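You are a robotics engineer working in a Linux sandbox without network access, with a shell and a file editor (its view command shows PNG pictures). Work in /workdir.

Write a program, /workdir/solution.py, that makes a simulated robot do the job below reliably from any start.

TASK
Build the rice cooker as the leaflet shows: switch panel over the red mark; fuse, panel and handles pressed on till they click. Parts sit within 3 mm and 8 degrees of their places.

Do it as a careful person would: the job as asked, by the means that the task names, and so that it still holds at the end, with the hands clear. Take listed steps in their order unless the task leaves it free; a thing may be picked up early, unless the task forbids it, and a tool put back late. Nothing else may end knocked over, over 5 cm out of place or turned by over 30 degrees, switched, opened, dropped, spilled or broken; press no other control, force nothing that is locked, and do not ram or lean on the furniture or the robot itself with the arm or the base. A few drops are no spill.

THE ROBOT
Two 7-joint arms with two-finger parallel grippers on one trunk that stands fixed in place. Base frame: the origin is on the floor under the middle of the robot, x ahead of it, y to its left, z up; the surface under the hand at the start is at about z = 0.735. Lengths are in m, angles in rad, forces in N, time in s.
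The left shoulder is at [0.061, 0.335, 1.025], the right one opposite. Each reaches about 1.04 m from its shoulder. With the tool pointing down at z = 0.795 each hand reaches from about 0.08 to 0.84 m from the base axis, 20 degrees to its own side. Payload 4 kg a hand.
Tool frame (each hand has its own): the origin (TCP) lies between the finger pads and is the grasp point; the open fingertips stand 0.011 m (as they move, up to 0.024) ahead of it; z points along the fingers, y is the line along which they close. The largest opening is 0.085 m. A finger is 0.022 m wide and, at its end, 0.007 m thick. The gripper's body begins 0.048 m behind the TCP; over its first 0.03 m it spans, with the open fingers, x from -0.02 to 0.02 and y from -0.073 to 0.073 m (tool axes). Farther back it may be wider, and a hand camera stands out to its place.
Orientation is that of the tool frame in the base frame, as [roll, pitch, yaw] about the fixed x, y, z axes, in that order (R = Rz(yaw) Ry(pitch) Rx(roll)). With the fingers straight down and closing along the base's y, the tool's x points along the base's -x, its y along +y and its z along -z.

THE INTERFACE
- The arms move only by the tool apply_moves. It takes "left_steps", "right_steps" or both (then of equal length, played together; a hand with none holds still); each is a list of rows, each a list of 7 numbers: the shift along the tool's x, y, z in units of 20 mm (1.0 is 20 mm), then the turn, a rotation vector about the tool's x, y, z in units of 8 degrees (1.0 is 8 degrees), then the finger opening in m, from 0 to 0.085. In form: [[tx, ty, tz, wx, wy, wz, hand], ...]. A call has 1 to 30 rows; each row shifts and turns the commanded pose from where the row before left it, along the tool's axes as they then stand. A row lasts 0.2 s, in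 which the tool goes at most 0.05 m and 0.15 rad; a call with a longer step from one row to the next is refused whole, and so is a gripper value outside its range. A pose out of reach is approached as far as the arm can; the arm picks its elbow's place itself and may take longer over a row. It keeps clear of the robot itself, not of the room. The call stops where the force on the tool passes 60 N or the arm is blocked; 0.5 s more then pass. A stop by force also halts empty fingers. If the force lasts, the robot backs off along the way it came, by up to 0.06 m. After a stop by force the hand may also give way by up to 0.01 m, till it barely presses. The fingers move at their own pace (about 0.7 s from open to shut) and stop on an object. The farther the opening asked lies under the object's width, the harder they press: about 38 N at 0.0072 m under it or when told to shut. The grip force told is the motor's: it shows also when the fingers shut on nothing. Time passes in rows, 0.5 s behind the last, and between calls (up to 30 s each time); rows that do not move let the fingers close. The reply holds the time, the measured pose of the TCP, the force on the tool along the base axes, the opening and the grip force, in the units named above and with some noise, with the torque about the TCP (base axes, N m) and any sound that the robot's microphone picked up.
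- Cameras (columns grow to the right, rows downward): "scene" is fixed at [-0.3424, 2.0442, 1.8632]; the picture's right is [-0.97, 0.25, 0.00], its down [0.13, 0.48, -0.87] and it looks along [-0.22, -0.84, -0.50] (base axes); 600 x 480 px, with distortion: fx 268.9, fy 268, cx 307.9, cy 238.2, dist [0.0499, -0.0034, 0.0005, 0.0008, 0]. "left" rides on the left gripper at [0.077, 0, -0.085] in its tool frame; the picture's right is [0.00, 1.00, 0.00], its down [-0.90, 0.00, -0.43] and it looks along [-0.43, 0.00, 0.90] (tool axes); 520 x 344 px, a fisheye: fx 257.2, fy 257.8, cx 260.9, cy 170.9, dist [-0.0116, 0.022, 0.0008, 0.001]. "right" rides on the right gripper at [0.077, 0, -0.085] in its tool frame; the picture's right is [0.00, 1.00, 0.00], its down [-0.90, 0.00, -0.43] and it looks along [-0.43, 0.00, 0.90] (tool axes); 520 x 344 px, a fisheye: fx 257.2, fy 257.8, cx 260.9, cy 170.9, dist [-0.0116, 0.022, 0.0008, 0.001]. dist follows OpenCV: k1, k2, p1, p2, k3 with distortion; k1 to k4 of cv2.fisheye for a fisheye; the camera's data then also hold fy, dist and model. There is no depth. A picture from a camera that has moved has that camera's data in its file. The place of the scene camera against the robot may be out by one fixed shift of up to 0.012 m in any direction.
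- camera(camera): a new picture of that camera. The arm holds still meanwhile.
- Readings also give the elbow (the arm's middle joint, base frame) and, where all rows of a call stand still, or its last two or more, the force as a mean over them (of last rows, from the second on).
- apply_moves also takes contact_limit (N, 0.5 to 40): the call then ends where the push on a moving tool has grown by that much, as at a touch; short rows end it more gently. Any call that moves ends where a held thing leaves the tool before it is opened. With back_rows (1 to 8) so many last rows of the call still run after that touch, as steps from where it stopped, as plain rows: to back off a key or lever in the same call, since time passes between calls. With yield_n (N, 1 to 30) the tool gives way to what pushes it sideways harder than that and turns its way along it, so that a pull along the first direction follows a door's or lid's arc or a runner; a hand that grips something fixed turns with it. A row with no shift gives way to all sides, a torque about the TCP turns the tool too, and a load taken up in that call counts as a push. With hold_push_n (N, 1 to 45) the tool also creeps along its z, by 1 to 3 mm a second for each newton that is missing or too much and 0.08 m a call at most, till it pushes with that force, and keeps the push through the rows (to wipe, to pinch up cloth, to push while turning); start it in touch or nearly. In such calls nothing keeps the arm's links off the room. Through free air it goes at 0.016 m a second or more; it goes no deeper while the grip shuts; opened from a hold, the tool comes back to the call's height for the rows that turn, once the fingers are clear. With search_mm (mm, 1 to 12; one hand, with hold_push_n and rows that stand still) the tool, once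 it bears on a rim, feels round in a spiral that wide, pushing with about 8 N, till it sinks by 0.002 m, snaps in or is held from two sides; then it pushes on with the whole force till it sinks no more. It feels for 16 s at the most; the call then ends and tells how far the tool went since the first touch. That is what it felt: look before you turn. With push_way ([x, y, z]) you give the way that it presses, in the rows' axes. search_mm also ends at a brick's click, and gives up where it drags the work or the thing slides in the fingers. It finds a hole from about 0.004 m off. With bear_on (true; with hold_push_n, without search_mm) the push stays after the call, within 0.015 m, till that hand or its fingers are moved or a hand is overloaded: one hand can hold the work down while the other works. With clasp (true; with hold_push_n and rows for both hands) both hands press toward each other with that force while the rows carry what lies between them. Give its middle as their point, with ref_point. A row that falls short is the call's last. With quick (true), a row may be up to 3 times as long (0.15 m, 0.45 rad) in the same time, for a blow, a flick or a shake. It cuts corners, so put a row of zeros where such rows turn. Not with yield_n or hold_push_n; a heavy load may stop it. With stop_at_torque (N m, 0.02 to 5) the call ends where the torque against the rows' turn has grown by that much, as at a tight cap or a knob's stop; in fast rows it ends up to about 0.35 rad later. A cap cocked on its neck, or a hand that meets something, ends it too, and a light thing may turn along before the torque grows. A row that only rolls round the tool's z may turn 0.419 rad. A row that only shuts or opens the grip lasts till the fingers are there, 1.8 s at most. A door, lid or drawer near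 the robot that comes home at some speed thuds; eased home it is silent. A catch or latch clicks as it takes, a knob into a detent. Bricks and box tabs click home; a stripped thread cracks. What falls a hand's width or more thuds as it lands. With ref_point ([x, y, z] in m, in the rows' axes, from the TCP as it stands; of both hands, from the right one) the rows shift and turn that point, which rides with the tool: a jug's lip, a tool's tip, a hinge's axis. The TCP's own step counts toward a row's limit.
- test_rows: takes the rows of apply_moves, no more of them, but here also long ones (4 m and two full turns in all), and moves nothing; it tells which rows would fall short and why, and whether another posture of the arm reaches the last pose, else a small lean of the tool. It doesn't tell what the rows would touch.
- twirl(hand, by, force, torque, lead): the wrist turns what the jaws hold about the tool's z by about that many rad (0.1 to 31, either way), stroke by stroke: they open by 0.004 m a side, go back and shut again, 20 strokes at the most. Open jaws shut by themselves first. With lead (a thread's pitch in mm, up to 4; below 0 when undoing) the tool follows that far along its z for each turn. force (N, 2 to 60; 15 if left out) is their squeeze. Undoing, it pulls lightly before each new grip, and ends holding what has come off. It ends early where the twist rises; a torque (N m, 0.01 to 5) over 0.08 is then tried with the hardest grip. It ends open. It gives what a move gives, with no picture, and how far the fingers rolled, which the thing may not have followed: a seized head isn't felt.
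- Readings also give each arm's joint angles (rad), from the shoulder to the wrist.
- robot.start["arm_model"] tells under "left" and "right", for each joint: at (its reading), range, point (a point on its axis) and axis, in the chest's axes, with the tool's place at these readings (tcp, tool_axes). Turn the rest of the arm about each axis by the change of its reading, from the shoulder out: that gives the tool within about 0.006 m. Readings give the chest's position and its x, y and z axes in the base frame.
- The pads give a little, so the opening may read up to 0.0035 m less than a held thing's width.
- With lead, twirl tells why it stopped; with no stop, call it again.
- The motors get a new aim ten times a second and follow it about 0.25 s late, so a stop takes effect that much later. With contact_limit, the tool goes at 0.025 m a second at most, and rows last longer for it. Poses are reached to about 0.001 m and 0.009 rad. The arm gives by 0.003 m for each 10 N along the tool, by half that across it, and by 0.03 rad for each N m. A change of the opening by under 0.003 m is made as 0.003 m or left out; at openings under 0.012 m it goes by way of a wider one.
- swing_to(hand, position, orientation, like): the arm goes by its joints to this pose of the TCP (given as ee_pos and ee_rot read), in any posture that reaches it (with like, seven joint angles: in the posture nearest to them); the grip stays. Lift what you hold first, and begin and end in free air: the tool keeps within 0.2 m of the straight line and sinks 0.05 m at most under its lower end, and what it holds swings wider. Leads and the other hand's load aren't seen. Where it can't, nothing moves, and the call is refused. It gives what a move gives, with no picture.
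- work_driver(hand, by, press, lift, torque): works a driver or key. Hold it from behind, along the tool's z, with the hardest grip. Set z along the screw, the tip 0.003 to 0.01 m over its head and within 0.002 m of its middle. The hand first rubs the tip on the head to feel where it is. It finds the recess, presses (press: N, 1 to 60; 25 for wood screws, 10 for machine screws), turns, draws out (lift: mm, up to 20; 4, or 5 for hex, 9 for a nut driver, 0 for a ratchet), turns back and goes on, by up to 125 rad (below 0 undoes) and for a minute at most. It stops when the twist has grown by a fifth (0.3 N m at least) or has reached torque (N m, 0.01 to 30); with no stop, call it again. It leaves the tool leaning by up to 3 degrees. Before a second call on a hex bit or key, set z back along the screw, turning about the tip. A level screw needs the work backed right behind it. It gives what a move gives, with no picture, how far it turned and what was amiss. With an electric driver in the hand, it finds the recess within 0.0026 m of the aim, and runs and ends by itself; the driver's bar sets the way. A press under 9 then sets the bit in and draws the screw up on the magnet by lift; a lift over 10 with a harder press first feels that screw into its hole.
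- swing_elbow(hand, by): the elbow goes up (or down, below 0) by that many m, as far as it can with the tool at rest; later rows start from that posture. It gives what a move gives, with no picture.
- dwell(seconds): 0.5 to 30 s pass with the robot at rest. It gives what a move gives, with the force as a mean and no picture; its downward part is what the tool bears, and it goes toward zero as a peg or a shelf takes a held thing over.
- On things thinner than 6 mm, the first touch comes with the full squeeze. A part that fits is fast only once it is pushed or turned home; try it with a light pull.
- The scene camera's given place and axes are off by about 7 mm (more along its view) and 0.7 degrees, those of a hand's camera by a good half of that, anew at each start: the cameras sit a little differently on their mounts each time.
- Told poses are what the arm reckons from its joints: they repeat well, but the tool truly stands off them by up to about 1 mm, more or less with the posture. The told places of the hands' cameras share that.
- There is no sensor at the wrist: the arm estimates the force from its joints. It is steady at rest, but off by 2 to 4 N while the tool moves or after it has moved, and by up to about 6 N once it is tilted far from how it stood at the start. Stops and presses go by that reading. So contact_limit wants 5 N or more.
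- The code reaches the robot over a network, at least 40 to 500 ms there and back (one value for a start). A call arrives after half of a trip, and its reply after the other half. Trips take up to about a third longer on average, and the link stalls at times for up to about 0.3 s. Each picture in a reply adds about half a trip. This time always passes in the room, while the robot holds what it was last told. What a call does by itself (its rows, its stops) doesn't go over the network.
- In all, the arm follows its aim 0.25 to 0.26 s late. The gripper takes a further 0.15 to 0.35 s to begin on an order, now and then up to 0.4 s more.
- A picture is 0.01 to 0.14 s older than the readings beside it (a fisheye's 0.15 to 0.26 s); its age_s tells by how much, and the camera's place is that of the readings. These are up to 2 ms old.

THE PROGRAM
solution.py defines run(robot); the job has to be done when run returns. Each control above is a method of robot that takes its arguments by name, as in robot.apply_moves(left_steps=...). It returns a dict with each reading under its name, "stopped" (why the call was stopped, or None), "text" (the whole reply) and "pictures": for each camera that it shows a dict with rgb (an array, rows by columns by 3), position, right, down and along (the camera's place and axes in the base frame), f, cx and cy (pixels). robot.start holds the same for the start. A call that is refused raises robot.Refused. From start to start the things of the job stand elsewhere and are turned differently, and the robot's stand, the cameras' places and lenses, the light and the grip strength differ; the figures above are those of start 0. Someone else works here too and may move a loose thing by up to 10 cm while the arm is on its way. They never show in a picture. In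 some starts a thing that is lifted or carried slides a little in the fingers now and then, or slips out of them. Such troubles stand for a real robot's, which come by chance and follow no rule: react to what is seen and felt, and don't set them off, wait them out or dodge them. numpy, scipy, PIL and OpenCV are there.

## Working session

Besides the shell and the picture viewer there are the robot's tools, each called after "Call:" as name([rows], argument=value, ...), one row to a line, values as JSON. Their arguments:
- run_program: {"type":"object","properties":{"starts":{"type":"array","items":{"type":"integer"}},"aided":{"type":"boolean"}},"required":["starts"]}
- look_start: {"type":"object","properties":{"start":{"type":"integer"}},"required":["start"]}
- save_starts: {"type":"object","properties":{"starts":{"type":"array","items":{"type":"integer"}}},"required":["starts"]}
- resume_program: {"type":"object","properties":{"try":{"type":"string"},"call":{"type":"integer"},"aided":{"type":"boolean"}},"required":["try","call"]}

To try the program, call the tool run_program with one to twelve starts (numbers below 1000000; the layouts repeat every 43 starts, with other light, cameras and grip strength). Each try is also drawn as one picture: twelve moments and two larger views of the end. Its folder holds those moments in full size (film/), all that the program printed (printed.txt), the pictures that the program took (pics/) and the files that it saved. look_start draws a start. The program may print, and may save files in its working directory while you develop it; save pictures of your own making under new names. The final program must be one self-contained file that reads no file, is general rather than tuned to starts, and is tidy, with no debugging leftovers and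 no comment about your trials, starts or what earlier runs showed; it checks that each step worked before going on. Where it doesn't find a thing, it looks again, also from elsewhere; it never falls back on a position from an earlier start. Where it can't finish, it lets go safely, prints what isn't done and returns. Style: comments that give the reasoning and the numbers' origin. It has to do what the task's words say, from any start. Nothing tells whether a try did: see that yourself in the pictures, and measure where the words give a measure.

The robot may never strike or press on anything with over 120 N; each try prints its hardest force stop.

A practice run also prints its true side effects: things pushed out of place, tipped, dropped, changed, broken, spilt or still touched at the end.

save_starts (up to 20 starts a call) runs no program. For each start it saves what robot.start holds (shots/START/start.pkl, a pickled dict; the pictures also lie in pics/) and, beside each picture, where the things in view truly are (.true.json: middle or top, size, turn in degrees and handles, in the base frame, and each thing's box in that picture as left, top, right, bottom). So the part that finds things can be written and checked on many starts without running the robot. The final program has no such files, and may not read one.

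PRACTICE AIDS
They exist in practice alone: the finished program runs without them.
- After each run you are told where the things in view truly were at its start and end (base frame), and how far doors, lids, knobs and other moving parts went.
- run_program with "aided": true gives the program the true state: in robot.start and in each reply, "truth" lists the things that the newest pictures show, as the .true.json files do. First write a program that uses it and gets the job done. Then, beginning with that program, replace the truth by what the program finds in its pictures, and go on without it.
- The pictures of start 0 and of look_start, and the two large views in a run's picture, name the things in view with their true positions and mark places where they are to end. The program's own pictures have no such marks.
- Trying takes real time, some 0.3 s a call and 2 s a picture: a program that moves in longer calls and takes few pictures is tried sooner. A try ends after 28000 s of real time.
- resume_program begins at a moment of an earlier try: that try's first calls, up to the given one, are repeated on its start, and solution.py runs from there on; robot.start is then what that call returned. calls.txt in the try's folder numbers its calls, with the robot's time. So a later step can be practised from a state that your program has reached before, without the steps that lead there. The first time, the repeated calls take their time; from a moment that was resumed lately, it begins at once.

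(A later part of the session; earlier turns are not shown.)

```bash
cd /workdir; ls; wc -l src/*.py; cat b.sh build.py; cat src/p0_head.py src/p1_shapes.py
```

```text
__pycache__
b.sh
build.py
cal.pkl
cal0.pkl
cal2.pkl
dl.py
f.py
fix_l0.npy
fix_r0.npy
geo.py
kin.py
lib.py
m1.py
m2.py
m3.py
m4.py
m5.py
meas.py
mont.py
mounts.pkl
pics
raw.py
runs
see.py
shots
solution.py
src
start0
t1.py
t10.py
t11.py
t12.py
t13.py
t14.py
t15.py
t16.py
t17.py
t18.py
t19.py
t2.py
t20.py
t3.py
t4.py
t5.py
t6.py
t7.py
t8.py
t9.py
tc.py
tf.py
tf2.py
tg.py
tm.py
tp.py
v
xlib.py
   158 src/dev.py
    86 src/p0_head.py
   373 src/p1_shapes.py
   238 src/p2_vision.py
   195 src/p2b_find.py
   180 src/p3_arm.py
   302 src/p4_plan.py
   467 src/p5_job.py
    77 src/x.py
  2076 total
cd /workdir && python build.py p0_head p1_shapes p2_vision p2b_find p3_arm p4_plan p5_job dev "$@" && python -m py_compile solution.py
import sys
parts=sys.argv[1:]
open('/workdir/solution.py','w').write(''.join(open(f'/workdir/src/{p}.py').read() for p in parts))
"""Build the rice cooker of the leaflet, part by part.

The program keeps a model of the bench: every part is a few boxes and tubes with a pose.
The hand cameras find the parts by their outlines and colours, and each pose is fitted
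anew just before the part is gripped or something is put on it. A small planner chooses
hand, grip and way so that nothing is touched; a part that lies on its side, or that no
single grip can bring to its seat, is first stood on a free spot of the bench. Every part
is looked at in its seat before the next one is fetched.

Lengths are in metres (MM turns millimetres into them), poses are 4 x 4 matrices in the
robot's base frame.
"""
import copy
import heapq
import itertools
from collections import Counter, namedtuple
from contextlib import contextmanager, suppress
from functools import cache, cached_property

import cv2
import numpy as np
from scipy.spatial.transform import Rotation

MM = 0.001
DEG = np.pi / 180
X, Y, Z = np.eye(3)
BENCH_Z = 0.735                       # the top of the bench, as the task gives it


class Trouble(Exception):
    """A step did not come off; the text says what was seen or felt."""


# ---------------------------------------------------------------- poses

def turn(vector):
    """The rotation matrix of a rotation vector."""
    return cv2.Rodrigues(np.asarray(vector, float))[0]


def turn_vector(matrix):
    return Rotation.from_matrix(matrix).as_rotvec()


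def frame(origin=(0, 0, 0), axes=np.eye(3)):
    pose = np.eye(4)
    pose[:3, :3], pose[:3, 3] = axes, origin
    return pose


def spin(angle):
    return frame(axes=turn(angle * Z))


def raised(pose, height):
    return frame(height * Z) @ pose


def inverse(pose):
    return frame(-pose[:3, :3].T @ pose[:3, 3], pose[:3, :3].T)


def carry(pose, points):
    """Points given in the pose's own axes, in the outer frame."""
    return points @ pose[:3, :3].T + pose[:3, 3]


def nudged(pose, step, axes, pivot):
    """The pose shifted by step[:3] and turned about the pivot by step[3:], both in these axes."""
    rotation = turn(axes @ step[3:])
    return frame(pivot - rotation @ pivot + axes @ step[:3], rotation) @ pose


def apart(a, b):
    """The distance and the angle between two poses."""
    cosine = (np.trace(a[:3, :3].T @ b[:3, :3]) - 1) / 2
    return np.linalg.norm(a[:3, 3] - b[:3, 3]), np.arccos(np.clip(cosine, -1, 1))


def unit(vectors):
    return vectors / (np.linalg.norm(vectors, axis=-1, keepdims=True) + 1e-12)


def polar(radius, degrees):
    return radius * np.cos(degrees * DEG), radius * np.sin(degrees * DEG)


# ---------------------------------------------------------------- shapes (built from millimetres)
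# An edge sample is a row of seven numbers: a point, the tangent there, and a polarity:
# +1 where the inside of the outline is the brighter side, -1 the darker, 0 if it varies.

def line(start, end, polarity=0):
    start, end = np.array(start) * MM, np.array(end) * MM
    count = int(np.clip(np.linalg.norm(end - start) / (2 * MM), 3, 16))
    share = (np.arange(count)[:, None] + 1) / (count + 1)
    return np.c_[start + share * (end - start), np.tile([*unit(end - start), polarity], (count, 1))]


def circle(radius, z, at=(0, 0), polarity=0):
    count = int(np.clip(3 * radius, 12, 90))
    angle = np.arange(count) * 2 * np.pi / count
    cos, sin, one = np.cos(angle), np.sin(angle), np.ones(count)
    return np.c_[np.c_[at[0] + radius * cos, at[1] + radius * sin, z * one] * MM,
                 -sin, cos, 0 * one, polarity * one]


def rectangle(xs, ys, z, polarity=0):
    corners = [(xs[0], ys[0], z), (xs[1], ys[0], z), (xs[1], ys[1], z), (xs[0], ys[1], z)]
    return np.vstack([line(corners[i - 1], corners[i], polarity) for i in range(4)])


def slab(low, high, eye, rays):
    """Where rays enter and leave the space between two values of each coordinate."""
    rays = np.where(np.abs(rays) < 1e-9, 1e-9, rays)
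    first, second = (low - eye) / rays, (high - eye) / rays
    return np.minimum(first, second), np.maximum(first, second)


SKIN = 0.3 * MM     # rays meet a solid this far under its surface, so it does not hide its own edges


class Box:
    def __init__(self, xs, ys, zs):
        self.spans = [sorted(xs), sorted(ys), sorted(zs)]
        self.low, self.high = np.array(self.spans).T * MM

    def distance(self, points):
        out = np.maximum(self.low - points, points - self.high)
        return np.linalg.norm(np.maximum(out, 0), axis=1) + np.minimum(out.max(1), 0)

    def hit(self, eye, rays):
        """How far each ray goes before it meets the solid."""
        enter, leave = slab(self.low + SKIN, self.high - SKIN, eye, rays)
        enter, leave = enter.max(1), leave.min(1)
        return np.where((enter < leave) & (leave > 0), enter, np.inf)

    def top(self, polarity):
        xs, ys, zs = self.spans
        return rectangle(xs, ys, zs[1], polarity)

    def edges(self):
        xs, ys, zs = self.spans
        return np.vstack([rectangle(xs, ys, z) for z in zs]
                         + [line((x, y, zs[0]), (x, y, zs[1])) for x in xs for y in ys])


class Tube:
    """An upright cylinder, with a bore or without."""

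    def __init__(self, radius, zs, bore=0, at=(0, 0)):
        self.sizes = radius, zs, at
        self.radius, self.bore, self.at = radius * MM, bore * MM, np.array(at) * MM
        self.low = np.r_[self.at - self.radius, zs[0] * MM]
        self.high = np.r_[self.at + self.radius, zs[1] * MM]

    def distance(self, points):
        radius = np.linalg.norm(points[:, :2] - self.at, axis=1)
        across = np.maximum(radius - self.radius, self.bore - radius if self.bore else -1)
        along = np.maximum(self.low[2] - points[:, 2], points[:, 2] - self.high[2])
        return (np.hypot(np.maximum(across, 0), np.maximum(along, 0))
                + np.minimum(np.maximum(across, along), 0))

    def _within(self, radius, eye, rays):
        offset = eye[:2] - self.at
        square = (rays[:, :2] ** 2).sum(1) + 1e-12
        middle = -rays[:, :2] @ offset / square
        rest = middle ** 2 - (offset @ offset - radius ** 2) / square
        half = np.where(rest > 0, np.sqrt(np.abs(rest)), -np.inf)
        return middle - half, middle + half

    def hit(self, eye, rays):
        enter, leave = slab(self.low[2] + SKIN, self.high[2] - SKIN, eye[2], rays[:, 2])
        near, far = self._within(self.radius - SKIN, eye, rays)
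        enter, leave = np.maximum(enter, near), np.minimum(leave, far)
        if self.bore:
            near, far = self._within(self.bore + SKIN, eye, rays)
            enter = np.where((near < enter) & (enter < far), far, enter)
        return np.where((enter < leave) & (leave > 0), enter, np.inf)

    def edges(self):
        radius, zs, at = self.sizes
        return np.vstack([circle(radius, z, at) for z in zs])

    def flanks(self, eye):
        """The two straight lines of its outline, seen from the eye."""
        radius, zs, at = self.sizes
        offset = eye[:2] - self.at
        heading = np.arctan2(offset[1], offset[0])
        spread = np.arccos(min(1, self.radius / np.linalg.norm(offset)))
        feet = [np.add(at, polar(radius, (heading + side * spread) / DEG)) for side in (-1, 1)]
        return np.vstack([line((*foot, zs[0]), (*foot, zs[1])) for foot in feet])


Pinch = namedtuple("Pinch", "point direction width cost")
Mark = namedtuple("Mark", "normal light dark channel contrast size")


class Kind:
    """A sort of part, upright, with the origin in the middle of its underside.

    solids:  what the hand must keep clear of, and what hides other things
    edges:   what the cameras see of it; flanked are the tubes whose sides show as well
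    alike:   the turns that leave it the same; a round part has them in steps of 15 degrees
    pinches: where the fingers may close
    bite:    how far under its top the fingertips may reach, in mm
    rests:   the ways it can lie on the bench besides upright
    spare:   how much wider than the part the fingers come down, in mm
    release: how far they open to let it go, in mm
    marks:   what tells apart the faces that its outline leaves alike
    """

    def __init__(self, name, solids, edges, colour, folds, pinches=(), bite=0, spare=12, release=6,
                 flanked=(), flips=False, rests=(), marks=()):
        self.name, self.solids, self.colour = name, solids, colour
        self.flanked, self.marks = flanked, marks
        self.edges = np.vstack(edges)
        self.low = np.min([solid.low for solid in solids], axis=0)
        self.high = np.max([solid.high for solid in solids], axis=0)
        self.middle = np.r_[0, 0, self.high[2] / 2]
        self.folds, self.round, self.rests = folds, folds == ROUND, [np.eye(3), *rests]
        self.alike = [spin(2 * np.pi * i / folds) for i in range(folds)]
        if flips:
            over = frame(2 * self.middle, turn(np.pi * X))
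            self.alike += [pose @ over for pose in self.alike]
        self.pinches, self.bite, self.spare, self.release = pinches, bite * MM, spare * MM, release * MM
        self.skin = np.vstack([solid.edges()[::2, :3] for solid in solids])
        self.reach = np.linalg.norm(self.skin - self.middle, axis=1).max()
        cloud = np.random.default_rng(0).uniform(self.low, self.high, (3000, 3))
        self.core = cloud[self.distance(cloud) < -0.5 * MM][:80]

    def distance(self, points):
        return np.min([solid.distance(points) for solid in self.solids], axis=0)


ROUND = 24
RED, GREEN = 0, 1
ON_SIDE, ON_END = turn(np.pi / 2 * X), turn(np.pi / 2 * Y)
HEADINGS = range(0, 360, 15)
PIN_CIRCLE = [polar(42, angle) for angle in (90, 210, 330)]
SOCKET = polar(44, 30)
THERMOSTAT = polar(44, 150)
FRONT_BLADE, FRONT_LEDGE = 91.8, 6      # radius of the blade, height of the ledge under it
SIDE_BLADE, SIDE_LEDGE = 95, 68


def pinch(x, y, degrees, width, cost=0):
    return Pinch(np.array([x, y, 0]) * MM, np.array([*polar(1, degrees), 0]), width * MM, cost)


def across(width):
    """Pinches through the axis of a round part."""
    return [pinch(0, 0, angle, width) for angle in HEADINGS if angle < 180]


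def on_wall(inner, outer):
    """Pinches with one finger on either side of a ring."""
    return [pinch(*polar((inner + outer) / 2, angle), angle, outer - inner) for angle in HEADINGS]


def under_flange(wall, flange, overhang, width, lean):
    """Pinches on a flanged rim. Upright pads would touch the flange alone, and the pot would
    swing about it; so they lean until the outer fingertip props the wall below."""
    pinches = []
    for angle in HEADINGS:
        out = np.array([*polar(1, angle), 0])
        direction = np.cos(lean * DEG) * out - np.sin(lean * DEG) * Z
        tip = wall * out + (flange - overhang / np.tan(lean * DEG)) * Z - width / 2 * direction
        pinches.append(Pinch(tip * MM, direction, width * MM, 0))
    return pinches


def patch(xs, ys, zs):
    return np.array(list(itertools.product(xs, ys, zs))) * MM


def block(name, length, width, height, colour, folds, **more):
    """Pinches through the middle, and 5 mm off it to keep the fingers farther from something."""
    box = Box((-length / 2, length / 2), (-width / 2, width / 2), (0, height))
    pinches = [Pinch((height / 2 * Z + offset) * MM, axis, size * MM, 0.3 * offset.any())
               for axis, size in ((X, length), (Y, width), (Z, height))
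               for offset in (0 * X, *(5 * np.eye(3)), *(-5 * np.eye(3))) if offset @ axis == 0]
    return Kind(name, [box], [box.edges()], colour, folds, pinches, **more)


# All sizes were triangulated from close pictures of the parts.
# The base's red mark, the shell's front ledge and the switch arm's bar point along -y.
SOCKET_BOX = Box((SOCKET[0] - 16.4, SOCKET[0] + 16.4), (SOCKET[1] - 9.4, SOCKET[1] + 9.4), (8, 14))
BASE = Kind(
    "base",
    [Tube(81, (0, 8)), Tube(81, (8, 16), 72), Tube(76.5, (16, 26), 72), Tube(4.8, (8, 26)),
     Tube(8, (8, 18.7), at=THERMOSTAT), *[Tube(3, (8, 18), at=pin) for pin in PIN_CIRCLE],
     SOCKET_BOX,
     Box((-9.5, -5.5), (-62, -50), (8, 18)), Box((5.5, 9.5), (-62, -50), (8, 18))],
    [circle(72.1, 25.9, polarity=-1), circle(72, 8.8, polarity=1), circle(81, 15.9),
     circle(3.6, 26, polarity=1), circle(8, 18.7, THERMOSTAT, 1),
     *[circle(2.2, 18, pin, 1) for pin in PIN_CIRCLE], SOCKET_BOX.top(1)],
    "dark", 1)
POST_TUBE = Tube(7.6, (0, 22), 3.3)
POST = Kind("ceramic post", [POST_TUBE], [POST_TUBE.edges(), circle(3.4, 20.7)], "pale", ROUND,
            across(15.2), bite=15, flanked=[POST_TUBE], flips=True)
LETTERS = patch(range(-10, 11), (-1.5, 0, 1.5), [16])
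FUSE = block("thermal fuse", 26, 12, 16, "orange", 2, bite=8, rests=[ON_SIDE],
             marks=[Mark(Z, LETTERS, LETTERS, RED, 0.17, 3 * MM)])
LEVER = Kind(
    "switch arm", [Tube(11, (0, 8), 5.5), Box((-4.5, 4.5), (-67, -9), (0, 8))],
    [circle(11, 8), circle(6.3, 8, polarity=-1), line((-4.5, -12, 8), (-4.5, -67, 8)),
     line((4.5, -67, 8), (4.5, -12, 8)), line((-4.5, -67, 8), (4.5, -67, 8))],
    "pale", 1, [pinch(0, -28, 0, 9), *[pinch(0, 0, angle, 22, 1.5) for angle in (0, 20, -20, 40, -40)]], bite=6)
SPRING_TUBE = Tube(8, (0, 12), 6)
SPRING = Kind("sensor spring", [SPRING_TUBE], [circle(8.05, z, polarity=1) for z in (1, 11.3)],
              "gold", ROUND, across(16), bite=9, flanked=[SPRING_TUBE], flips=True)
# A flat pad, 22 mm wide, meets the plate's bore 8.3 mm from its middle.
PLATE = Kind(
    "heating plate", [Tube(60, (11, 19), 13.8), *[Tube(3, (0, 11), at=pin) for pin in PIN_CIRCLE]],
    [circle(60.2, 19.3), circle(60, 11), circle(13.8, 18.3), *[circle(4.2, 19, pin) for pin in PIN_CIRCLE]],
    "pale", 3, on_wall(8.3, 60), bite=9, spare=8)
SENSOR_TUBE = Tube(12.4, (0, 16))
SENSOR = Kind("pot sensor", [SENSOR_TUBE], [SENSOR_TUBE.edges(), circle(3.8, 16)], "pale", ROUND,
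              across(24.8), bite=9, flanked=[SENSOR_TUBE])
SHELL_TUBE = Tube(81, (0, 100), 77)
LEDGES = [Box((-20.5, 20.5), (-100, -80), (0, FRONT_LEDGE)),
          *[Box((80 * s, 102 * s), (-15.3, 15.3), (SIDE_LEDGE - 4, SIDE_LEDGE)) for s in (-1, 1)]]
BLADES = [Box((-10, 10), (-FRONT_BLADE - 2, -FRONT_BLADE + 2), (FRONT_LEDGE, 20.6)),
          *[Box((SIDE_BLADE * s - 2.2, SIDE_BLADE * s + 2.2), (-10, 10), (SIDE_LEDGE, 78.6)) for s in (-1, 1)]]
SHELL = Kind(
    "shell", [SHELL_TUBE, *LEDGES, *BLADES],
    [circle(81, 100, polarity=1), circle(77, 99.7, polarity=-1), circle(81, 0), circle(77, 1),
     *[box.top(-1) for box in LEDGES], *[box.top(1) for box in BLADES]],
    "pale", 1, on_wall(76.2, 81), bite=20, spare=20, flanked=[SHELL_TUBE])
LAMPS = Mark(-Y, patch((-12, -10, 10, 12), [-8], (46, 48)), patch((-19, -2, 2, 19), [-8], (46, 48)), GREEN, 0.4, 8 * MM)
SLOT = Mark(-Z, patch((-19, -17, 17, 19), (-1, 1), [0]), patch((-7, -3, 3, 7), (-1, 1), [0]), RED, 0.3, 8 * MM)
PANEL = block("switch panel", 46, 16, 56, "red", 1, bite=20, rests=[ON_SIDE], marks=[LAMPS, SLOT])
HANDLE = block("side handle", 46, 22, 17, "dark", 2, bite=11)
POT_TUBE = Tube(71.8, (7, 88), 68.7)
POT = Kind(
    "inner pot", [POT_TUBE, Tube(77, (86, 89.4), 70), Tube(69, (0, 10))],
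    [circle(76.8, 89.4, polarity=1), circle(68.8, 88, polarity=-1), circle(72, 8), circle(68.9, 9.9)],
    "dark", ROUND, under_flange(71.8, 86, 4.3, 8.5, 20), spare=24, release=20, flanked=[POT_TUBE])
KNOB_TUBE = Tube(15, (31, 42))
LID = Kind(
    "lid", [Tube(66, (0, 8)), Tube(78, (8, 10.6)), Tube(55, (10, 17)), Tube(30, (17, 22)),
            Tube(7, (22, 31)), KNOB_TUBE],
    [circle(78, 10.2), circle(15.2, 42)], "pale", ROUND, across(30), bite=12, spare=16,
    flanked=[KNOB_TUBE])

COUNTS = {SHELL: 1, BASE: 1, POT: 1, LID: 1, PLATE: 1,
          PANEL: 1, FUSE: 1, LEVER: 1, HANDLE: 2, SENSOR: 1, SPRING: 1, POST: 3}
LARGE = [SHELL, BASE, POT, LID, PLATE]


def obstacle(name, solid):
    return Kind(name, [solid], [solid.edges()], None, 1)


# The furniture keeps its place around the middle of the blue mat (x ahead, y to the left).
MAT_HALF = np.array([185, 350]) * MM
WALL = obstacle("wall", Box((-700, 700), (-500, -385), (-100, 900)))
NEXT_PLACE = obstacle("next workplace", Box((-200, 400), (375, 1000), (0, 70)))
LEAFLET = obstacle("leaflet", Box((0, 60), (-215, 215), (0, 340)))
LEAFLET_ON_MAT = frame((175 * MM, 0, 0), turn(37 * DEG * Y))
IDLE_HAND = obstacle("other hand", Tube(105, (-30, 400)))


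class Thing:
    """A part or a piece of furniture. Once it is mounted, it goes along with its host."""

    def __init__(self, kind, pose):
        self.kind, self.host, self.step = kind, None, None
        self.pose = pose
        self.faces_known = not kind.marks

    @property
    def pose(self):
        return self.host.pose @ self._pose if self.host else self._pose

    @pose.setter
    def pose(self, pose):
        self._pose = inverse(self.host.pose) @ pose if self.host else pose

    @property
    def middle(self):
        return carry(self.pose, self.kind.middle)

    def distance(self, points):
        return self.kind.distance(carry(inverse(self.pose), points))

    def hit(self, eye, rays):
        eye, rays = carry(inverse(self.pose), eye), rays @ self.pose[:3, :3]
        enter, leave = slab(self.kind.low, self.kind.high, eye, rays)
        near, length = enter.max(1) < leave.min(1), np.full(len(rays), np.inf)
        if near.any():
            length[near] = np.min([solid.hit(eye, rays[near]) for solid in self.kind.solids], axis=0)
        return length


def resting(kind, x, y, heading, rest=np.eye(3)):
    """The pose of a part that rests on the bench with its middle over x, y."""
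    axes = turn(heading * Z) @ rest
    middle = axes @ kind.middle
    return frame((x - middle[0], y - middle[1], BENCH_Z - (kind.skin @ axes[2]).min()), axes)


# ---------------------------------------------------------------- the gripper

CAMERA = np.array([0.077, 0, -0.085])         # in the tool frame, as the task gives them
CAMERA_AXES = np.array([[0, 1, 0], [-0.9026, 0, -0.4305], [-0.4305, 0, 0.9026]]).T
WRIST = 0.31                                  # from the tool point back to the wrist's middle
PAD = 11 * MM                                 # half a finger's width


def tip_ahead(opening):
    """How far the fingertips stand ahead of the tool point: they swing on 57.5 mm links,
    from 11 mm when open to 24 mm when shut."""
    return np.sqrt(0.0575 ** 2 - (opening / 2 - 0.0055) ** 2) - 0.033


def pad_edges(side):
    """The edges of one open finger's pad that the hand's own camera sees."""
    return np.vstack([line((-10.6, 42.6 * side, -24), (-10.6, 42.6 * side, 6), side),
                      line((-8, 42.6 * side, 9.9), (8, 42.6 * side, 9.9), side),
                      line((11, 44 * side, -26), (11, 44 * side, 6), -side),
                      line((11, 49.2 * side, -26), (11, 49.2 * side, -3), side),
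                      line((11, 44 * side, 6.5), (11, 49 * side, 6.5), side),
                      line((11, 44 * side, -27.2), (11, 49 * side, -27.2), side)])


PADS = Kind("pads", [Box((-8, 8), (45 * side, 48 * side), (-24, 5)) for side in (-1, 1)],
            [pad_edges(side) for side in (-1, 1)], None, 1)


@cache
def hand_balls(opening):
    """Balls (x, y, z, radius) that cover the hand, measured in pictures of one hand by the other.
    The fingers are bare points; all the rest is made some 4 mm too large."""
    half, tip = opening / 2 / MM, tip_ahead(opening) / MM
    balls = [(x, side * (half + y), tip - back, 0)
             for side in (-1, 1) for x in (-11, -4, 4, 11)
             for back, thick in ((0, 7), (5, 9), (11, 11), (18, 13), (26, 14), (36, 15))
             for y in (0, thick)]
    for side, x in itertools.product((-1, 1), (-9, 9)):
        balls += [(x, side * (half + y), tip - 50, 12) for y in (8, 24)]
        balls += [(x, side * y, z, 14) for y, z in ((half / 2 + 42, -58), (60, -80), (30, -60))]
    balls += [(x, y, -60, 13) for x in (-9, 9) for y in (-12, 12)]
    balls += [(0, 0, -85, 30), (-43, -10, -92, 18), (-43, 10, -92, 18), (-43, 0, -108, 22),
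              (82, 0, -98, 27), (55, 0, -115, 18), (60, -25, -148, 29), (60, 25, -148, 29)]
    balls += [(0, 0, z, 44) for z in (-125, -160, -195)]
    balls += [(0, 0, z, 56) for z in (-235, -275, -310)]
    return np.array(balls) * MM


def hand_screens(opening):
    """Boxes that hide from the hand's camera what the fingers and their links hide."""
    half, tip = opening / 2 / MM, tip_ahead(opening) / MM
    boxes = [Box((-21, 21), (-78, 78), (-100, tip - 52))]
    for side in (-1, 1):
        boxes += [Box((-12.5, 12.5), (side * half, side * (half + 15)), (tip - 40, tip + 1.5)),
                  Box((-21, 21), (side * (half - 3), side * (half + 36)), (-60, tip - 36))]
    return boxes
```

```bash
cd /workdir; cat src/p2_vision.py src/p2b_find.py
```

```text
# ---------------------------------------------------------------- pictures

def sample(image, pixels, mode=cv2.INTER_LINEAR):
    return cv2.remap(image, pixels.astype(np.float32), None, mode, borderMode=cv2.BORDER_REPLICATE)


class Eye:
    """What is learnt about one hand's camera: how it really sits, and its colour cast."""

    def __init__(self):
        self.error = np.zeros(6)      # shift and turn, in the camera's own axes
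        self.gain = np.ones(3)


class Shot:
    """One fisheye picture of a hand camera."""

    def __init__(self, picture, eye, opening):
        self.picture, self.eye, self.rgb, self.lens = picture, eye, picture["rgb"], picture["dist"]
        self.focal = np.array([picture["f"], picture["fy"]])
        self.centre = np.array([picture["cx"], picture["cy"]])
        axes = np.array([picture["right"], picture["down"], picture["along"]]).T
        self.told = frame(picture["position"], Rotation.from_matrix(axes).as_matrix())
        self.tool = self.told @ inverse(frame(CAMERA, CAMERA_AXES))
        self.screens = [] if opening is None else hand_screens(opening)

    def imagined_at(self, tool, opening):
        """The same camera at another pose of the tool, to tell what would be in sight there."""
        shot = copy.copy(self)
        shot.tool, shot.told, shot.screens = tool, tool @ frame(CAMERA, CAMERA_AXES), hand_screens(opening)
        return shot

    @property
    def pose(self):
        return self.told @ frame(self.eye.error[:3], turn(self.eye.error[3:]))

    @property
    def place(self):
        return self.pose[:3, 3]

    @cached_property
    def _light(self):
        """The square root evens out the contrast of edges in light and in shadow."""
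        return cv2.GaussianBlur(np.sqrt(self.rgb.astype(np.float32) / 255 + 0.01), (0, 0), 0.6)

    @cached_property
    def _yellow(self):
        """The spring's coils glitter all over; only its hue shows where it ends."""
        _, green, blue = cv2.split(cv2.GaussianBlur(np.float32(self.rgb * self.eye.gain + 10), (0, 0), 0.6))
        return np.dstack([0.3 * np.clip(np.log(green / blue), 0.05, 0.6)] * 3)

    def tones(self, kind):
        """The picture in which to look for the edges of this kind of part."""
        return self._yellow if kind.colour == "gold" else self._light

    def _stretch(self, angle):
        return 1 + sum(k * angle ** (2 * i + 2) for i, k in enumerate(self.lens))

    def project(self, points):
        local = carry(inverse(self.pose), points)
        off_axis = np.hypot(local[..., 0], local[..., 1]) + 1e-12
        angle = np.minimum(np.arctan2(off_axis, local[..., 2]), 1.6)
        return self.centre + self.focal * local[..., :2] * (angle * self._stretch(angle) / off_axis)[..., None]

    def rays(self, pixels):
        flat = (pixels - self.centre) / self.focal
        angle = stretched = np.linalg.norm(flat, axis=-1)
        for _ in range(4):
            angle = stretched / self._stretch(angle)
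        local = np.concatenate([unit(flat) * np.sin(angle)[..., None], np.cos(angle)[..., None]], -1)
        return local @ self.pose[:3, :3].T

    def covers(self, pixels):
        """The picture's corners are black from 1.05 focal lengths on."""
        size = np.array(self.rgb.shape[1::-1])
        return (np.all((pixels > 4) & (pixels < size - 5), axis=-1)
                & (np.linalg.norm((pixels - self.centre) / self.focal, axis=-1) < 1.02))

    def free_run(self, rays, things):
        """How far the rays go before they meet the hand or one of the things."""
        eye, local = carry(inverse(self.tool), self.place), rays @ self.tool[:3, :3]
        return np.min([box.hit(eye, local) for box in self.screens]
                      + [thing.hit(self.place, rays) for thing in things], axis=0)

    def open_view(self, things):
        """A mask of the picture: 1 where neither the hand nor one of the things is in the way."""
        shape = self.rgb.shape[1::-1]
        grid = np.stack(np.meshgrid(*[np.arange(1.5, size, 4) for size in shape]), -1)
        pixels = grid.reshape(-1, 2)
        free = self.covers(pixels) & np.isinf(self.free_run(self.rays(pixels), things))
        return cv2.resize(free.reshape(grid.shape[:2]).astype(np.float32), shape)

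    def shows(self, points, things):
        length = np.linalg.norm(points - self.place, axis=1)
        return (self.covers(self.project(points))
                & (self.free_run(unit(points - self.place), things) > length - 0.5 * MM))

    def edges_of(self, thing, others):
        """The thing's edge samples that should be in sight, in its own frame."""
        eye = carry(inverse(thing.pose), self.place)
        edges = np.vstack([thing.kind.edges] + [tube.flanks(eye) for tube in thing.kind.flanked])
        return edges[self.shows(carry(thing.pose, edges[:, :3]), [thing, *others])]

    def outline(self, pose, edges):
        """Pixels of the edge samples, and their normals (inward) in the picture."""
        pixels = self.project(carry(pose, edges[:, :3]))
        along = unit(self.project(carry(pose, edges[:, :3] + 0.1 * MM * edges[:, 3:6])) - pixels)
        return pixels, np.c_[along[:, 1], -along[:, 0]]

    def colour_at(self, points):
        return sample(self.rgb, self.project(points)[None])[0] * self.eye.gain


# ---------------------------------------------------------------- fitting a part's pose to its edges

FAINT = 0.025       # a step in tone over one pixel that stands clear of the cameras' grain

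# The task gives about 4 mm, more along the view, and 0.4 degrees for a hand camera's mount.
MOUNT_DOUBT = np.r_[3 * MM, 3 * MM, 5 * MM, [0.4 * DEG] * 3]

Fit = namedtuple("Fit", "share count")    # the share of the visible edge samples that were found
CONVINCING = 0.4                          # a part that is there shows 0.6 or more, a bare mat 0.1


def edge_strength(steps, polarity):
    """The strength of steps in tone (last axis: colours), nil where they go the wrong way."""
    wrong = polarity * steps.sum(-1) < 0
    return np.where(wrong, 0, np.linalg.norm(steps, axis=-1))


def snap(tones, pixels, normals, polarity, reach):
    """The strongest edge within reach of each pixel along its normal: offset and strength."""
    offsets = np.arange(-reach - 0.75, reach + 0.76, 0.25)
    path = pixels[:, None] + offsets[:, None] * normals[:, None]
    sideways = 0.7 * normals[:, None, ::-1] * (1, -1)
    profile = sum(sample(tones, path + k * sideways, cv2.INTER_CUBIC) for k in (-1, 0, 1)) / 3
    strength = edge_strength(profile[:, 4:] - profile[:, :-4], polarity[:, None])
    before, at, after = strength[:, :-2], strength[:, 1:-1], strength[:, 2:]
    offsets = offsets[3:-3]
    # Only true peaks count, and of two alike the nearer one.
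    rank = np.where((at >= before) & (at > after), at, 0) * np.exp(-0.5 * (offsets / reach) ** 2)
    best = np.arange(len(pixels)), rank.argmax(1)
    bend = before[best] - 2 * at[best] + after[best] - 1e-9
    shift = np.clip(0.5 * (before[best] - after[best]) / bend, -1, 1)
    return offsets[best[1]] + 0.25 * shift, np.where(rank[best] > 0, at[best], 0)


def sweep(thing, shots, others, spans, axes=np.eye(3)):
    """Move the thing to the best of a grid of poses. spans: {degree of freedom: values}."""
    steps = np.zeros((np.prod([len(values) for values in spans.values()]), 6))
    steps[:, list(spans)] = list(itertools.product(*spans.values()))
    score = np.zeros(len(steps))
    turns, group = np.unique(steps[:, 3:], axis=0, return_inverse=True)
    for shot in shots:
        smooth = cv2.GaussianBlur(shot.tones(thing.kind), (0, 0), 0.7)
        slopes = [cv2.Sobel(smooth, -1, 1 - i, i, scale=1 / 8) for i in range(2)]
        for index, rotation in enumerate(turns):
            turned = Thing(thing.kind, nudged(thing.pose, np.r_[0, 0, 0, rotation], axes, thing.middle))
            edges = shot.edges_of(turned, others)
            if len(edges) == 0:
                continue
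            members = group.ravel() == index
            _, normals = shot.outline(turned.pose, edges)
            pixels = shot.project(carry(turned.pose, edges[:, :3]) + (steps[members, :3] @ axes.T)[:, None])
            slope = sum(sample(slopes[i], pixels) * normals[:, i, None] for i in range(2))
            strength = edge_strength(slope, edges[:, 6])
            # A blank surface scores about 0.25, and so must an edge that is out of sight.
            score[members] += (strength / (strength + FAINT) - 0.25).sum(1)
    thing.pose = nudged(thing.pose, steps[score.argmax()], axes, thing.middle)


def refine(things, shots, others, doubt, axes=np.eye(3), reaches=(3, 2, 1.5, 1.5), pads=()):
    """Least-squares fit of the things' poses to the edges near their outlines.

    doubt: how far off each of the six degrees of freedom (in these axes) may be; 0 holds it.
    pads: pictures of the open fingers; the mounts of these cameras are then fitted as well.
    The edges of what is mounted on a thing count as its own."""
    riders = [other for other in others if other.host in things]
    pairs = [(shot, thing, [other for other in things + others if other is not thing])
             for shot in shots for thing in things + riders]
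    pairs += [(shot, Thing(PADS, shot.tool), []) for shot in pads]
    eyes = [shot.eye for shot in pads]
    starts, errors = [(thing.pose, thing.middle) for thing in things], [eye.error for eye in eyes]
    scale = np.array([doubt] * len(things) + [MOUNT_DOUBT] * len(eyes), float)
    free = np.nonzero(scale)

    def adopt(values):
        steps = np.zeros(scale.shape)
        steps[free] = values * scale[free]
        for thing, (start, pivot), step in zip(things, starts, steps):
            thing.pose = nudged(start, step, axes, pivot)
        for eye, error, step in zip(eyes, errors, steps[len(things):]):
            eye.error = error + step

    def misses():
        return np.concatenate([((shot.project(carry(thing.pose, points)) - found) * normals).sum(1)
                               for shot, thing, points, found, normals in matches])

    values = np.zeros(len(free[0]))
    for reach in reaches:
        matches, strengths, worths = [], [], []
        for shot, thing, screens in pairs:
            edges = shot.edges_of(thing, screens)
            if len(edges):
                pixels, normals = shot.outline(thing.pose, edges)
                offset, strength = snap(shot.tones(thing.kind), pixels, normals, edges[:, 6], reach)
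                matches.append((shot, thing, edges[:, :3], pixels + offset[:, None] * normals, normals))
                strengths.append(strength)
                # The pads alone are free of the arm's error of up to 1 mm, which a whole picture shares.
                worths.append(np.full(len(edges), 100 if thing.kind is PADS else 1))
        if not matches:
            return Fit(0, 0)
        strength, miss, slopes = np.concatenate(strengths), misses(), []
        for probe in np.eye(len(values)) * 1e-3:
            adopt(values + probe)
            slopes.append((misses() - miss) / 1e-3)
        slopes, change = np.reshape(slopes, (len(values), len(miss))).T, np.zeros(len(values))
        for _ in range(5):
            # Neighbouring samples err together, so each counts as good to one pixel only.
            weight = np.concatenate(worths) * strength ** 2 / (strength ** 2 + (2 * FAINT) ** 2)
            weight = weight / (1 + ((miss + slopes @ change) / (reach / 3)) ** 2)
            change = -np.linalg.solve(slopes.T * weight @ slopes + np.eye(len(values)),
                                      slopes.T @ (weight * miss) + values)
        values = values + change
        adopt(values)
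    return Fit(np.mean((np.abs(misses()) < 1.1) & (strength > FAINT)), len(strength))


def settle(thing, shots, others, shift=6 * MM, swing=6 * DEG):
    """Fit a thing that rests on something level and is within shift and swing of its pose."""
    kind = thing.kind
    upright_round = kind.round and abs(thing.pose[2, 2]) > 0.9
    slides = np.linspace(-shift, shift, 2 * int(np.ceil(shift / (1.2 * MM))) + 1)
    swings = np.linspace(-swing, swing, 2 * int(np.ceil(swing * kind.reach / (2.5 * MM))) + 1)
    sweep(thing, shots, others, {0: slides, 1: slides, 5: [0] if upright_round else swings})
    return refine([thing], shots, others, (3 * MM, 3 * MM, 0, 0, 0, 0 if upright_round else 5 * DEG))



# ---------------------------------------------------------------- finding things

class Area:
    """A grid of level places, for pictures redrawn as if from straight above."""

    def __init__(self, low, high, cell):
        self.cell = cell
        self.places = np.stack(np.meshgrid(*map(np.arange, low, high, (cell, cell))), -1)

    def pixels(self, shot, z):
        """Where the shot shows each place at that height (worked out coarsely, then spread)."""
        shape = self.places.shape[1::-1]
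        coarse = cv2.resize(self.places, (shape[0] // 3, shape[1] // 3))
        return cv2.resize(shot.project(np.dstack([coarse, np.full(coarse.shape[:2], z)])), shape)


MAT_COLOUR = np.array([98, 122, 140])         # every camera's colours are scaled to show it so


def find_mat(shots):
    """The pose of the blue mat, or None; the cameras' colour casts are set by it."""
    area = Area((0.1, -0.9), (1.1, 0.7), 5 * MM)
    votes = np.zeros(area.places.shape[:2], np.float32)
    for shot in shots:
        pixels = area.pixels(shot, BENCH_Z)
        rgb = sample(cv2.GaussianBlur(shot.rgb, (0, 0), 1), pixels)
        red, green, blue = np.moveaxis(np.log(rgb + 4.0), -1, 0)
        seen = (sample(shot.open_view([]), pixels) > 0.5) & (rgb[..., 1] > 70)
        # Whatever the cast, the mat is the bluest large thing; wood is 0.6 less blue in the log.
        blueness = blue - red - np.percentile((blue - red)[seen], 95)
        mat = seen & (blueness > -0.13)
        votes += mat.astype(float) - (seen & (blueness < -0.5))
        shot.eye.gain = MAT_COLOUR / np.median(rgb[mat], axis=0)
    best, pose = 0.25, None                   # a quarter of the mat must have been seen
    offsets = np.stack(np.meshgrid(*[np.arange(-80, 81) * area.cell] * 2), -1)
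    for heading in np.arange(-20, 21) * DEG:
        inside = np.all(np.abs(offsets @ turn(heading * Z)[:2, :2]) < MAT_HALF, axis=-1)
        score = cv2.filter2D(votes, -1, np.float32(inside / inside.sum()), borderType=cv2.BORDER_CONSTANT)
        if score.max() > best:
            place = area.places[np.unravel_index(score.argmax(), score.shape)]
            best, pose = score.max(), frame((*place, BENCH_Z), turn(heading * Z))
    return pose


def has_colour(thing, shots, others):
    """Whether the pictures show the thing's colour where it is thought to be."""
    points, seen = carry(thing.pose, thing.kind.core), []
    for shot in shots:
        shown = shot.shows(points, others)
        if shown.mean() > 0.3:
            seen.append(np.median(shot.colour_at(points[shown]), axis=0))
    if not seen:
        return False
    red, green, blue = np.median(seen, axis=0) + 4
    grey = 0.75 < red / green < 1.35 and 0.8 < green / blue < 1.3
    return {"dark": grey and green < 125, "pale": grey and green > 85, "red": red > 1.6 * green,
            "orange": red > 1.1 * green > 1.3 * blue, "gold": green > 1.1 * blue}[thing.kind.colour]


def edge_field(kind, area, shots, masks, z):
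    """The edges that lie at this height, as vectors of twice their direction, so that light
    and dark sides count alike. Edges at other heights do not line up between the pictures."""
    total, weight = 0, 0.7
    for shot, mask in zip(shots, masks):
        pixels = area.pixels(shot, z)
        tones = sample(shot.tones(kind), pixels)
        dx, dy = (cv2.Sobel(tones, -1, 1 - i, i, scale=1 / 8) for i in range(2))
        field = np.dstack([cv2.transform(part, np.ones((1, 3))) for part in (dx * dx - dy * dy, 2 * dx * dy)])
        field /= (cv2.magnitude(*cv2.split(field)) + FAINT ** 2)[..., None]
        # A picture counts less from 0.3 m on, where its pixels grow larger than the grid's.
        square = ((area.places - shot.place[:2]) ** 2).sum(-1) + (shot.place[2] - z) ** 2
        seen = np.float32(sample(mask, pixels) * np.minimum(1, 0.3 ** 2 / square))[..., None]
        total, weight = total + field * seen, weight + seen
    return cv2.GaussianBlur(total / weight, (0, 0), 0.8)


def likely_places(kind, rest, area, shots, masks):
    """Scores and poses on the bench at which the part's upper outline matches the edges best."""
    model, above = Thing(kind, resting(kind, 0, 0, 0, rest)), np.array([0, 0, 100.0])
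    upright = rest[2, 2] > 0.9
    edges = np.vstack([kind.edges] + [tube.flanks(100 * rest[2]) for tube in kind.flanked if not upright])
    points, tangents = carry(model.pose, edges[:, :3]), edges[:, 3:6] @ rest.T
    upper = model.hit(above, unit(points - above)) > np.linalg.norm(points - above, axis=1) - MM
    levels = np.round(points[:, 2] / MM).astype(int)
    level = max(set(levels[upper]), key=lambda value: (levels[upper] == value).sum() + value / 5)
    chosen = upper & (np.abs(levels - level) < 2)
    field = edge_field(kind, area, shots, masks, level * MM)
    # The large parts have round outlines; their heading is looked for afterwards.
    circular = kind in LARGE or (kind.round and upright)
    headings = [0] if circular else np.arange(0, (2 if kind is LEVER else 1) * np.pi, 3 * MM / kind.reach)
    half, scores = int(kind.reach / area.cell) + 2, []
    for heading in headings:
        axes = turn(heading * Z)
        column, row = np.round(points[chosen] @ axes[:2].T / area.cell).astype(int).T + half
        doubled = 2 * np.arctan2(*(tangents[chosen] @ axes[1::-1].T).T) + np.pi
        stencil = np.zeros((2 * half + 1, 2 * half + 1, 2), np.float32)
        np.add.at(stencil, (row, column), np.c_[np.cos(doubled), np.sin(doubled)] / len(row))
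        scores.append(sum(cv2.filter2D(field[..., i], -1, stencil[..., i], borderType=cv2.BORDER_CONSTANT)
                          for i in range(2)))
    score, best = np.max(scores, axis=0), np.argmax(scores, axis=0)
    peaks = np.argwhere((score == cv2.dilate(score, np.ones((11, 11)))) & (score > 0.12))
    return [(score[peak], resting(kind, *area.places[peak], headings[best[peak]], rest))
            for peak in map(tuple, peaks)]


def collide(thing, other):
    """Whether two things on the bench would take up the same room; the large ones are round."""
    return any(np.linalg.norm((carry(a.pose, a.kind.core) - b.middle)[:, :2], axis=1).min() < b.kind.high[1]
               if b.kind in LARGE else b.distance(carry(a.pose, a.kind.core)).min() < 2 * MM
               for a, b in ((thing, other), (other, thing)))


def candidates(kind, mat, shots, others):
    """Things of this kind that the pictures may show around the mat, the likeliest first."""
    area = Area(mat[:2, 3] - 0.38, mat[:2, 3] + (0.22, 0.38), (2.5 if kind in LARGE else 1.5) * MM)
    masks = [shot.open_view(others) for shot in shots]
    found = sorted((place for rest in kind.rests for place in likely_places(kind, rest, area, shots, masks)),
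                   key=lambda place: -place[0])
    for _, pose in found[:60]:
        thing = Thing(kind, pose)
        if has_colour(thing, shots, others) and not any(collide(thing, other) for other in others):
            yield thing


def nearest(shots, thing, count):
    """The pictures that show the thing best."""
    points = carry(thing.pose, thing.kind.core)
    return sorted(shots, key=lambda shot: -shot.shows(points, []).mean()
                  / np.linalg.norm(shot.place - thing.middle) ** 2)[:count]


def find_heading(thing, shots, others):
    if not thing.kind.round:
        sweep(thing, nearest(shots, thing, 4), others,
              {5: np.arange(0, 2 * np.pi / thing.kind.folds, 3 * DEG)})


ON_BENCH = np.array([4 * MM, 4 * MM, 0, 0, 0, 5 * DEG])


def find_pads(eye, shots):
    """The open fingers are all that stays in place from one picture to the next. Where they
    show tells roughly how the camera is shifted. Returns the picture of them alone."""
    own = [shot for shot in shots if shot.eye is eye]
    shot = Shot({**own[0].picture, "rgb": np.mean([shot.rgb for shot in own], axis=0)}, eye, None)
    pads, axes = Thing(PADS, shot.tool), shot.told[:3, :3]
    across, along = np.arange(-12, 12.1, 0.75) * MM, np.arange(-16, 17, 2) * MM
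    sweep(pads, [shot], [], {0: across, 1: across, 2: along}, axes)
    eye.error = eye.error + np.r_[(shot.tool - pads.pose)[:3, 3] @ axes, 0, 0, 0]
    return shot


def calibrate(things, shots, others, pads):
    """Fit the large parts and the cameras' mounts together. The pictures face different ways,
    so a mount's error cannot hide in the parts' places; the pads tell its shift from its turn."""
    for reaches in ((5, 4, 3), (3, 2, 1.5, 1.5)):
        for thing in things:
            find_heading(thing, shots, [other for other in things + others if other is not thing])
        fit = refine(things, shots, others, ON_BENCH, reaches=reaches, pads=pads)
    return fit


def mark_pixels(mark, pose, shot, others):
    """How many pixels the mark takes up in the picture; 0 if it is hidden or nearly edge-on."""
    points = carry(pose, np.vstack([mark.light, mark.dark]))
    toward = shot.place - points.mean(0)
    facing = unit(toward) @ pose[:3, :3] @ mark.normal
    if facing < 0.4 or not shot.shows(points, others).all():
        return 0
    return facing * mark.size * shot.focal[0] / np.linalg.norm(toward)


def read_faces(thing, sightings, others):
    """A block's outline is the same after a half turn about any axis. Of these poses the thing
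    takes the one that its marks bear out best. Returns its lead over the next different one.
    Each sighting is a picture and the middle of the block as that picture shows it."""
    kind, ranked = thing.kind, []
    for axis in (0 * X, X, Y, Z):
        turned, score = thing.pose @ nudged(np.eye(4), np.r_[0, 0, 0, np.pi * axis], np.eye(3), kind.middle), 0
        for mark, (shot, middle) in itertools.product(kind.marks, sightings):
            pose = frame(middle - thing.middle) @ turned
            pixels = mark_pixels(mark, pose, shot, others)
            if pixels > 2:
                light, dark = (shot.colour_at(carry(pose, points))[:, mark.channel] + 4
                               for points in (mark.light, mark.dark))
                contrast = np.log(np.percentile(light, 75) / np.percentile(dark, 25))
                print("    mark", axis, mark.normal, round(pixels, 1), round(contrast, 2))  #dev
                score += min(pixels - 2, 2) * np.clip(2 * contrast / mark.contrast - 2, -1, 1)
        ranked.append((score, turned))
    ranked.sort(key=lambda entry: -entry[0])
    best, thing.pose = ranked[0]
    return best - next(score for score, pose in ranked
                       if min(apart(pose, thing.pose @ alike)[1] for alike in kind.alike) > 1)
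```

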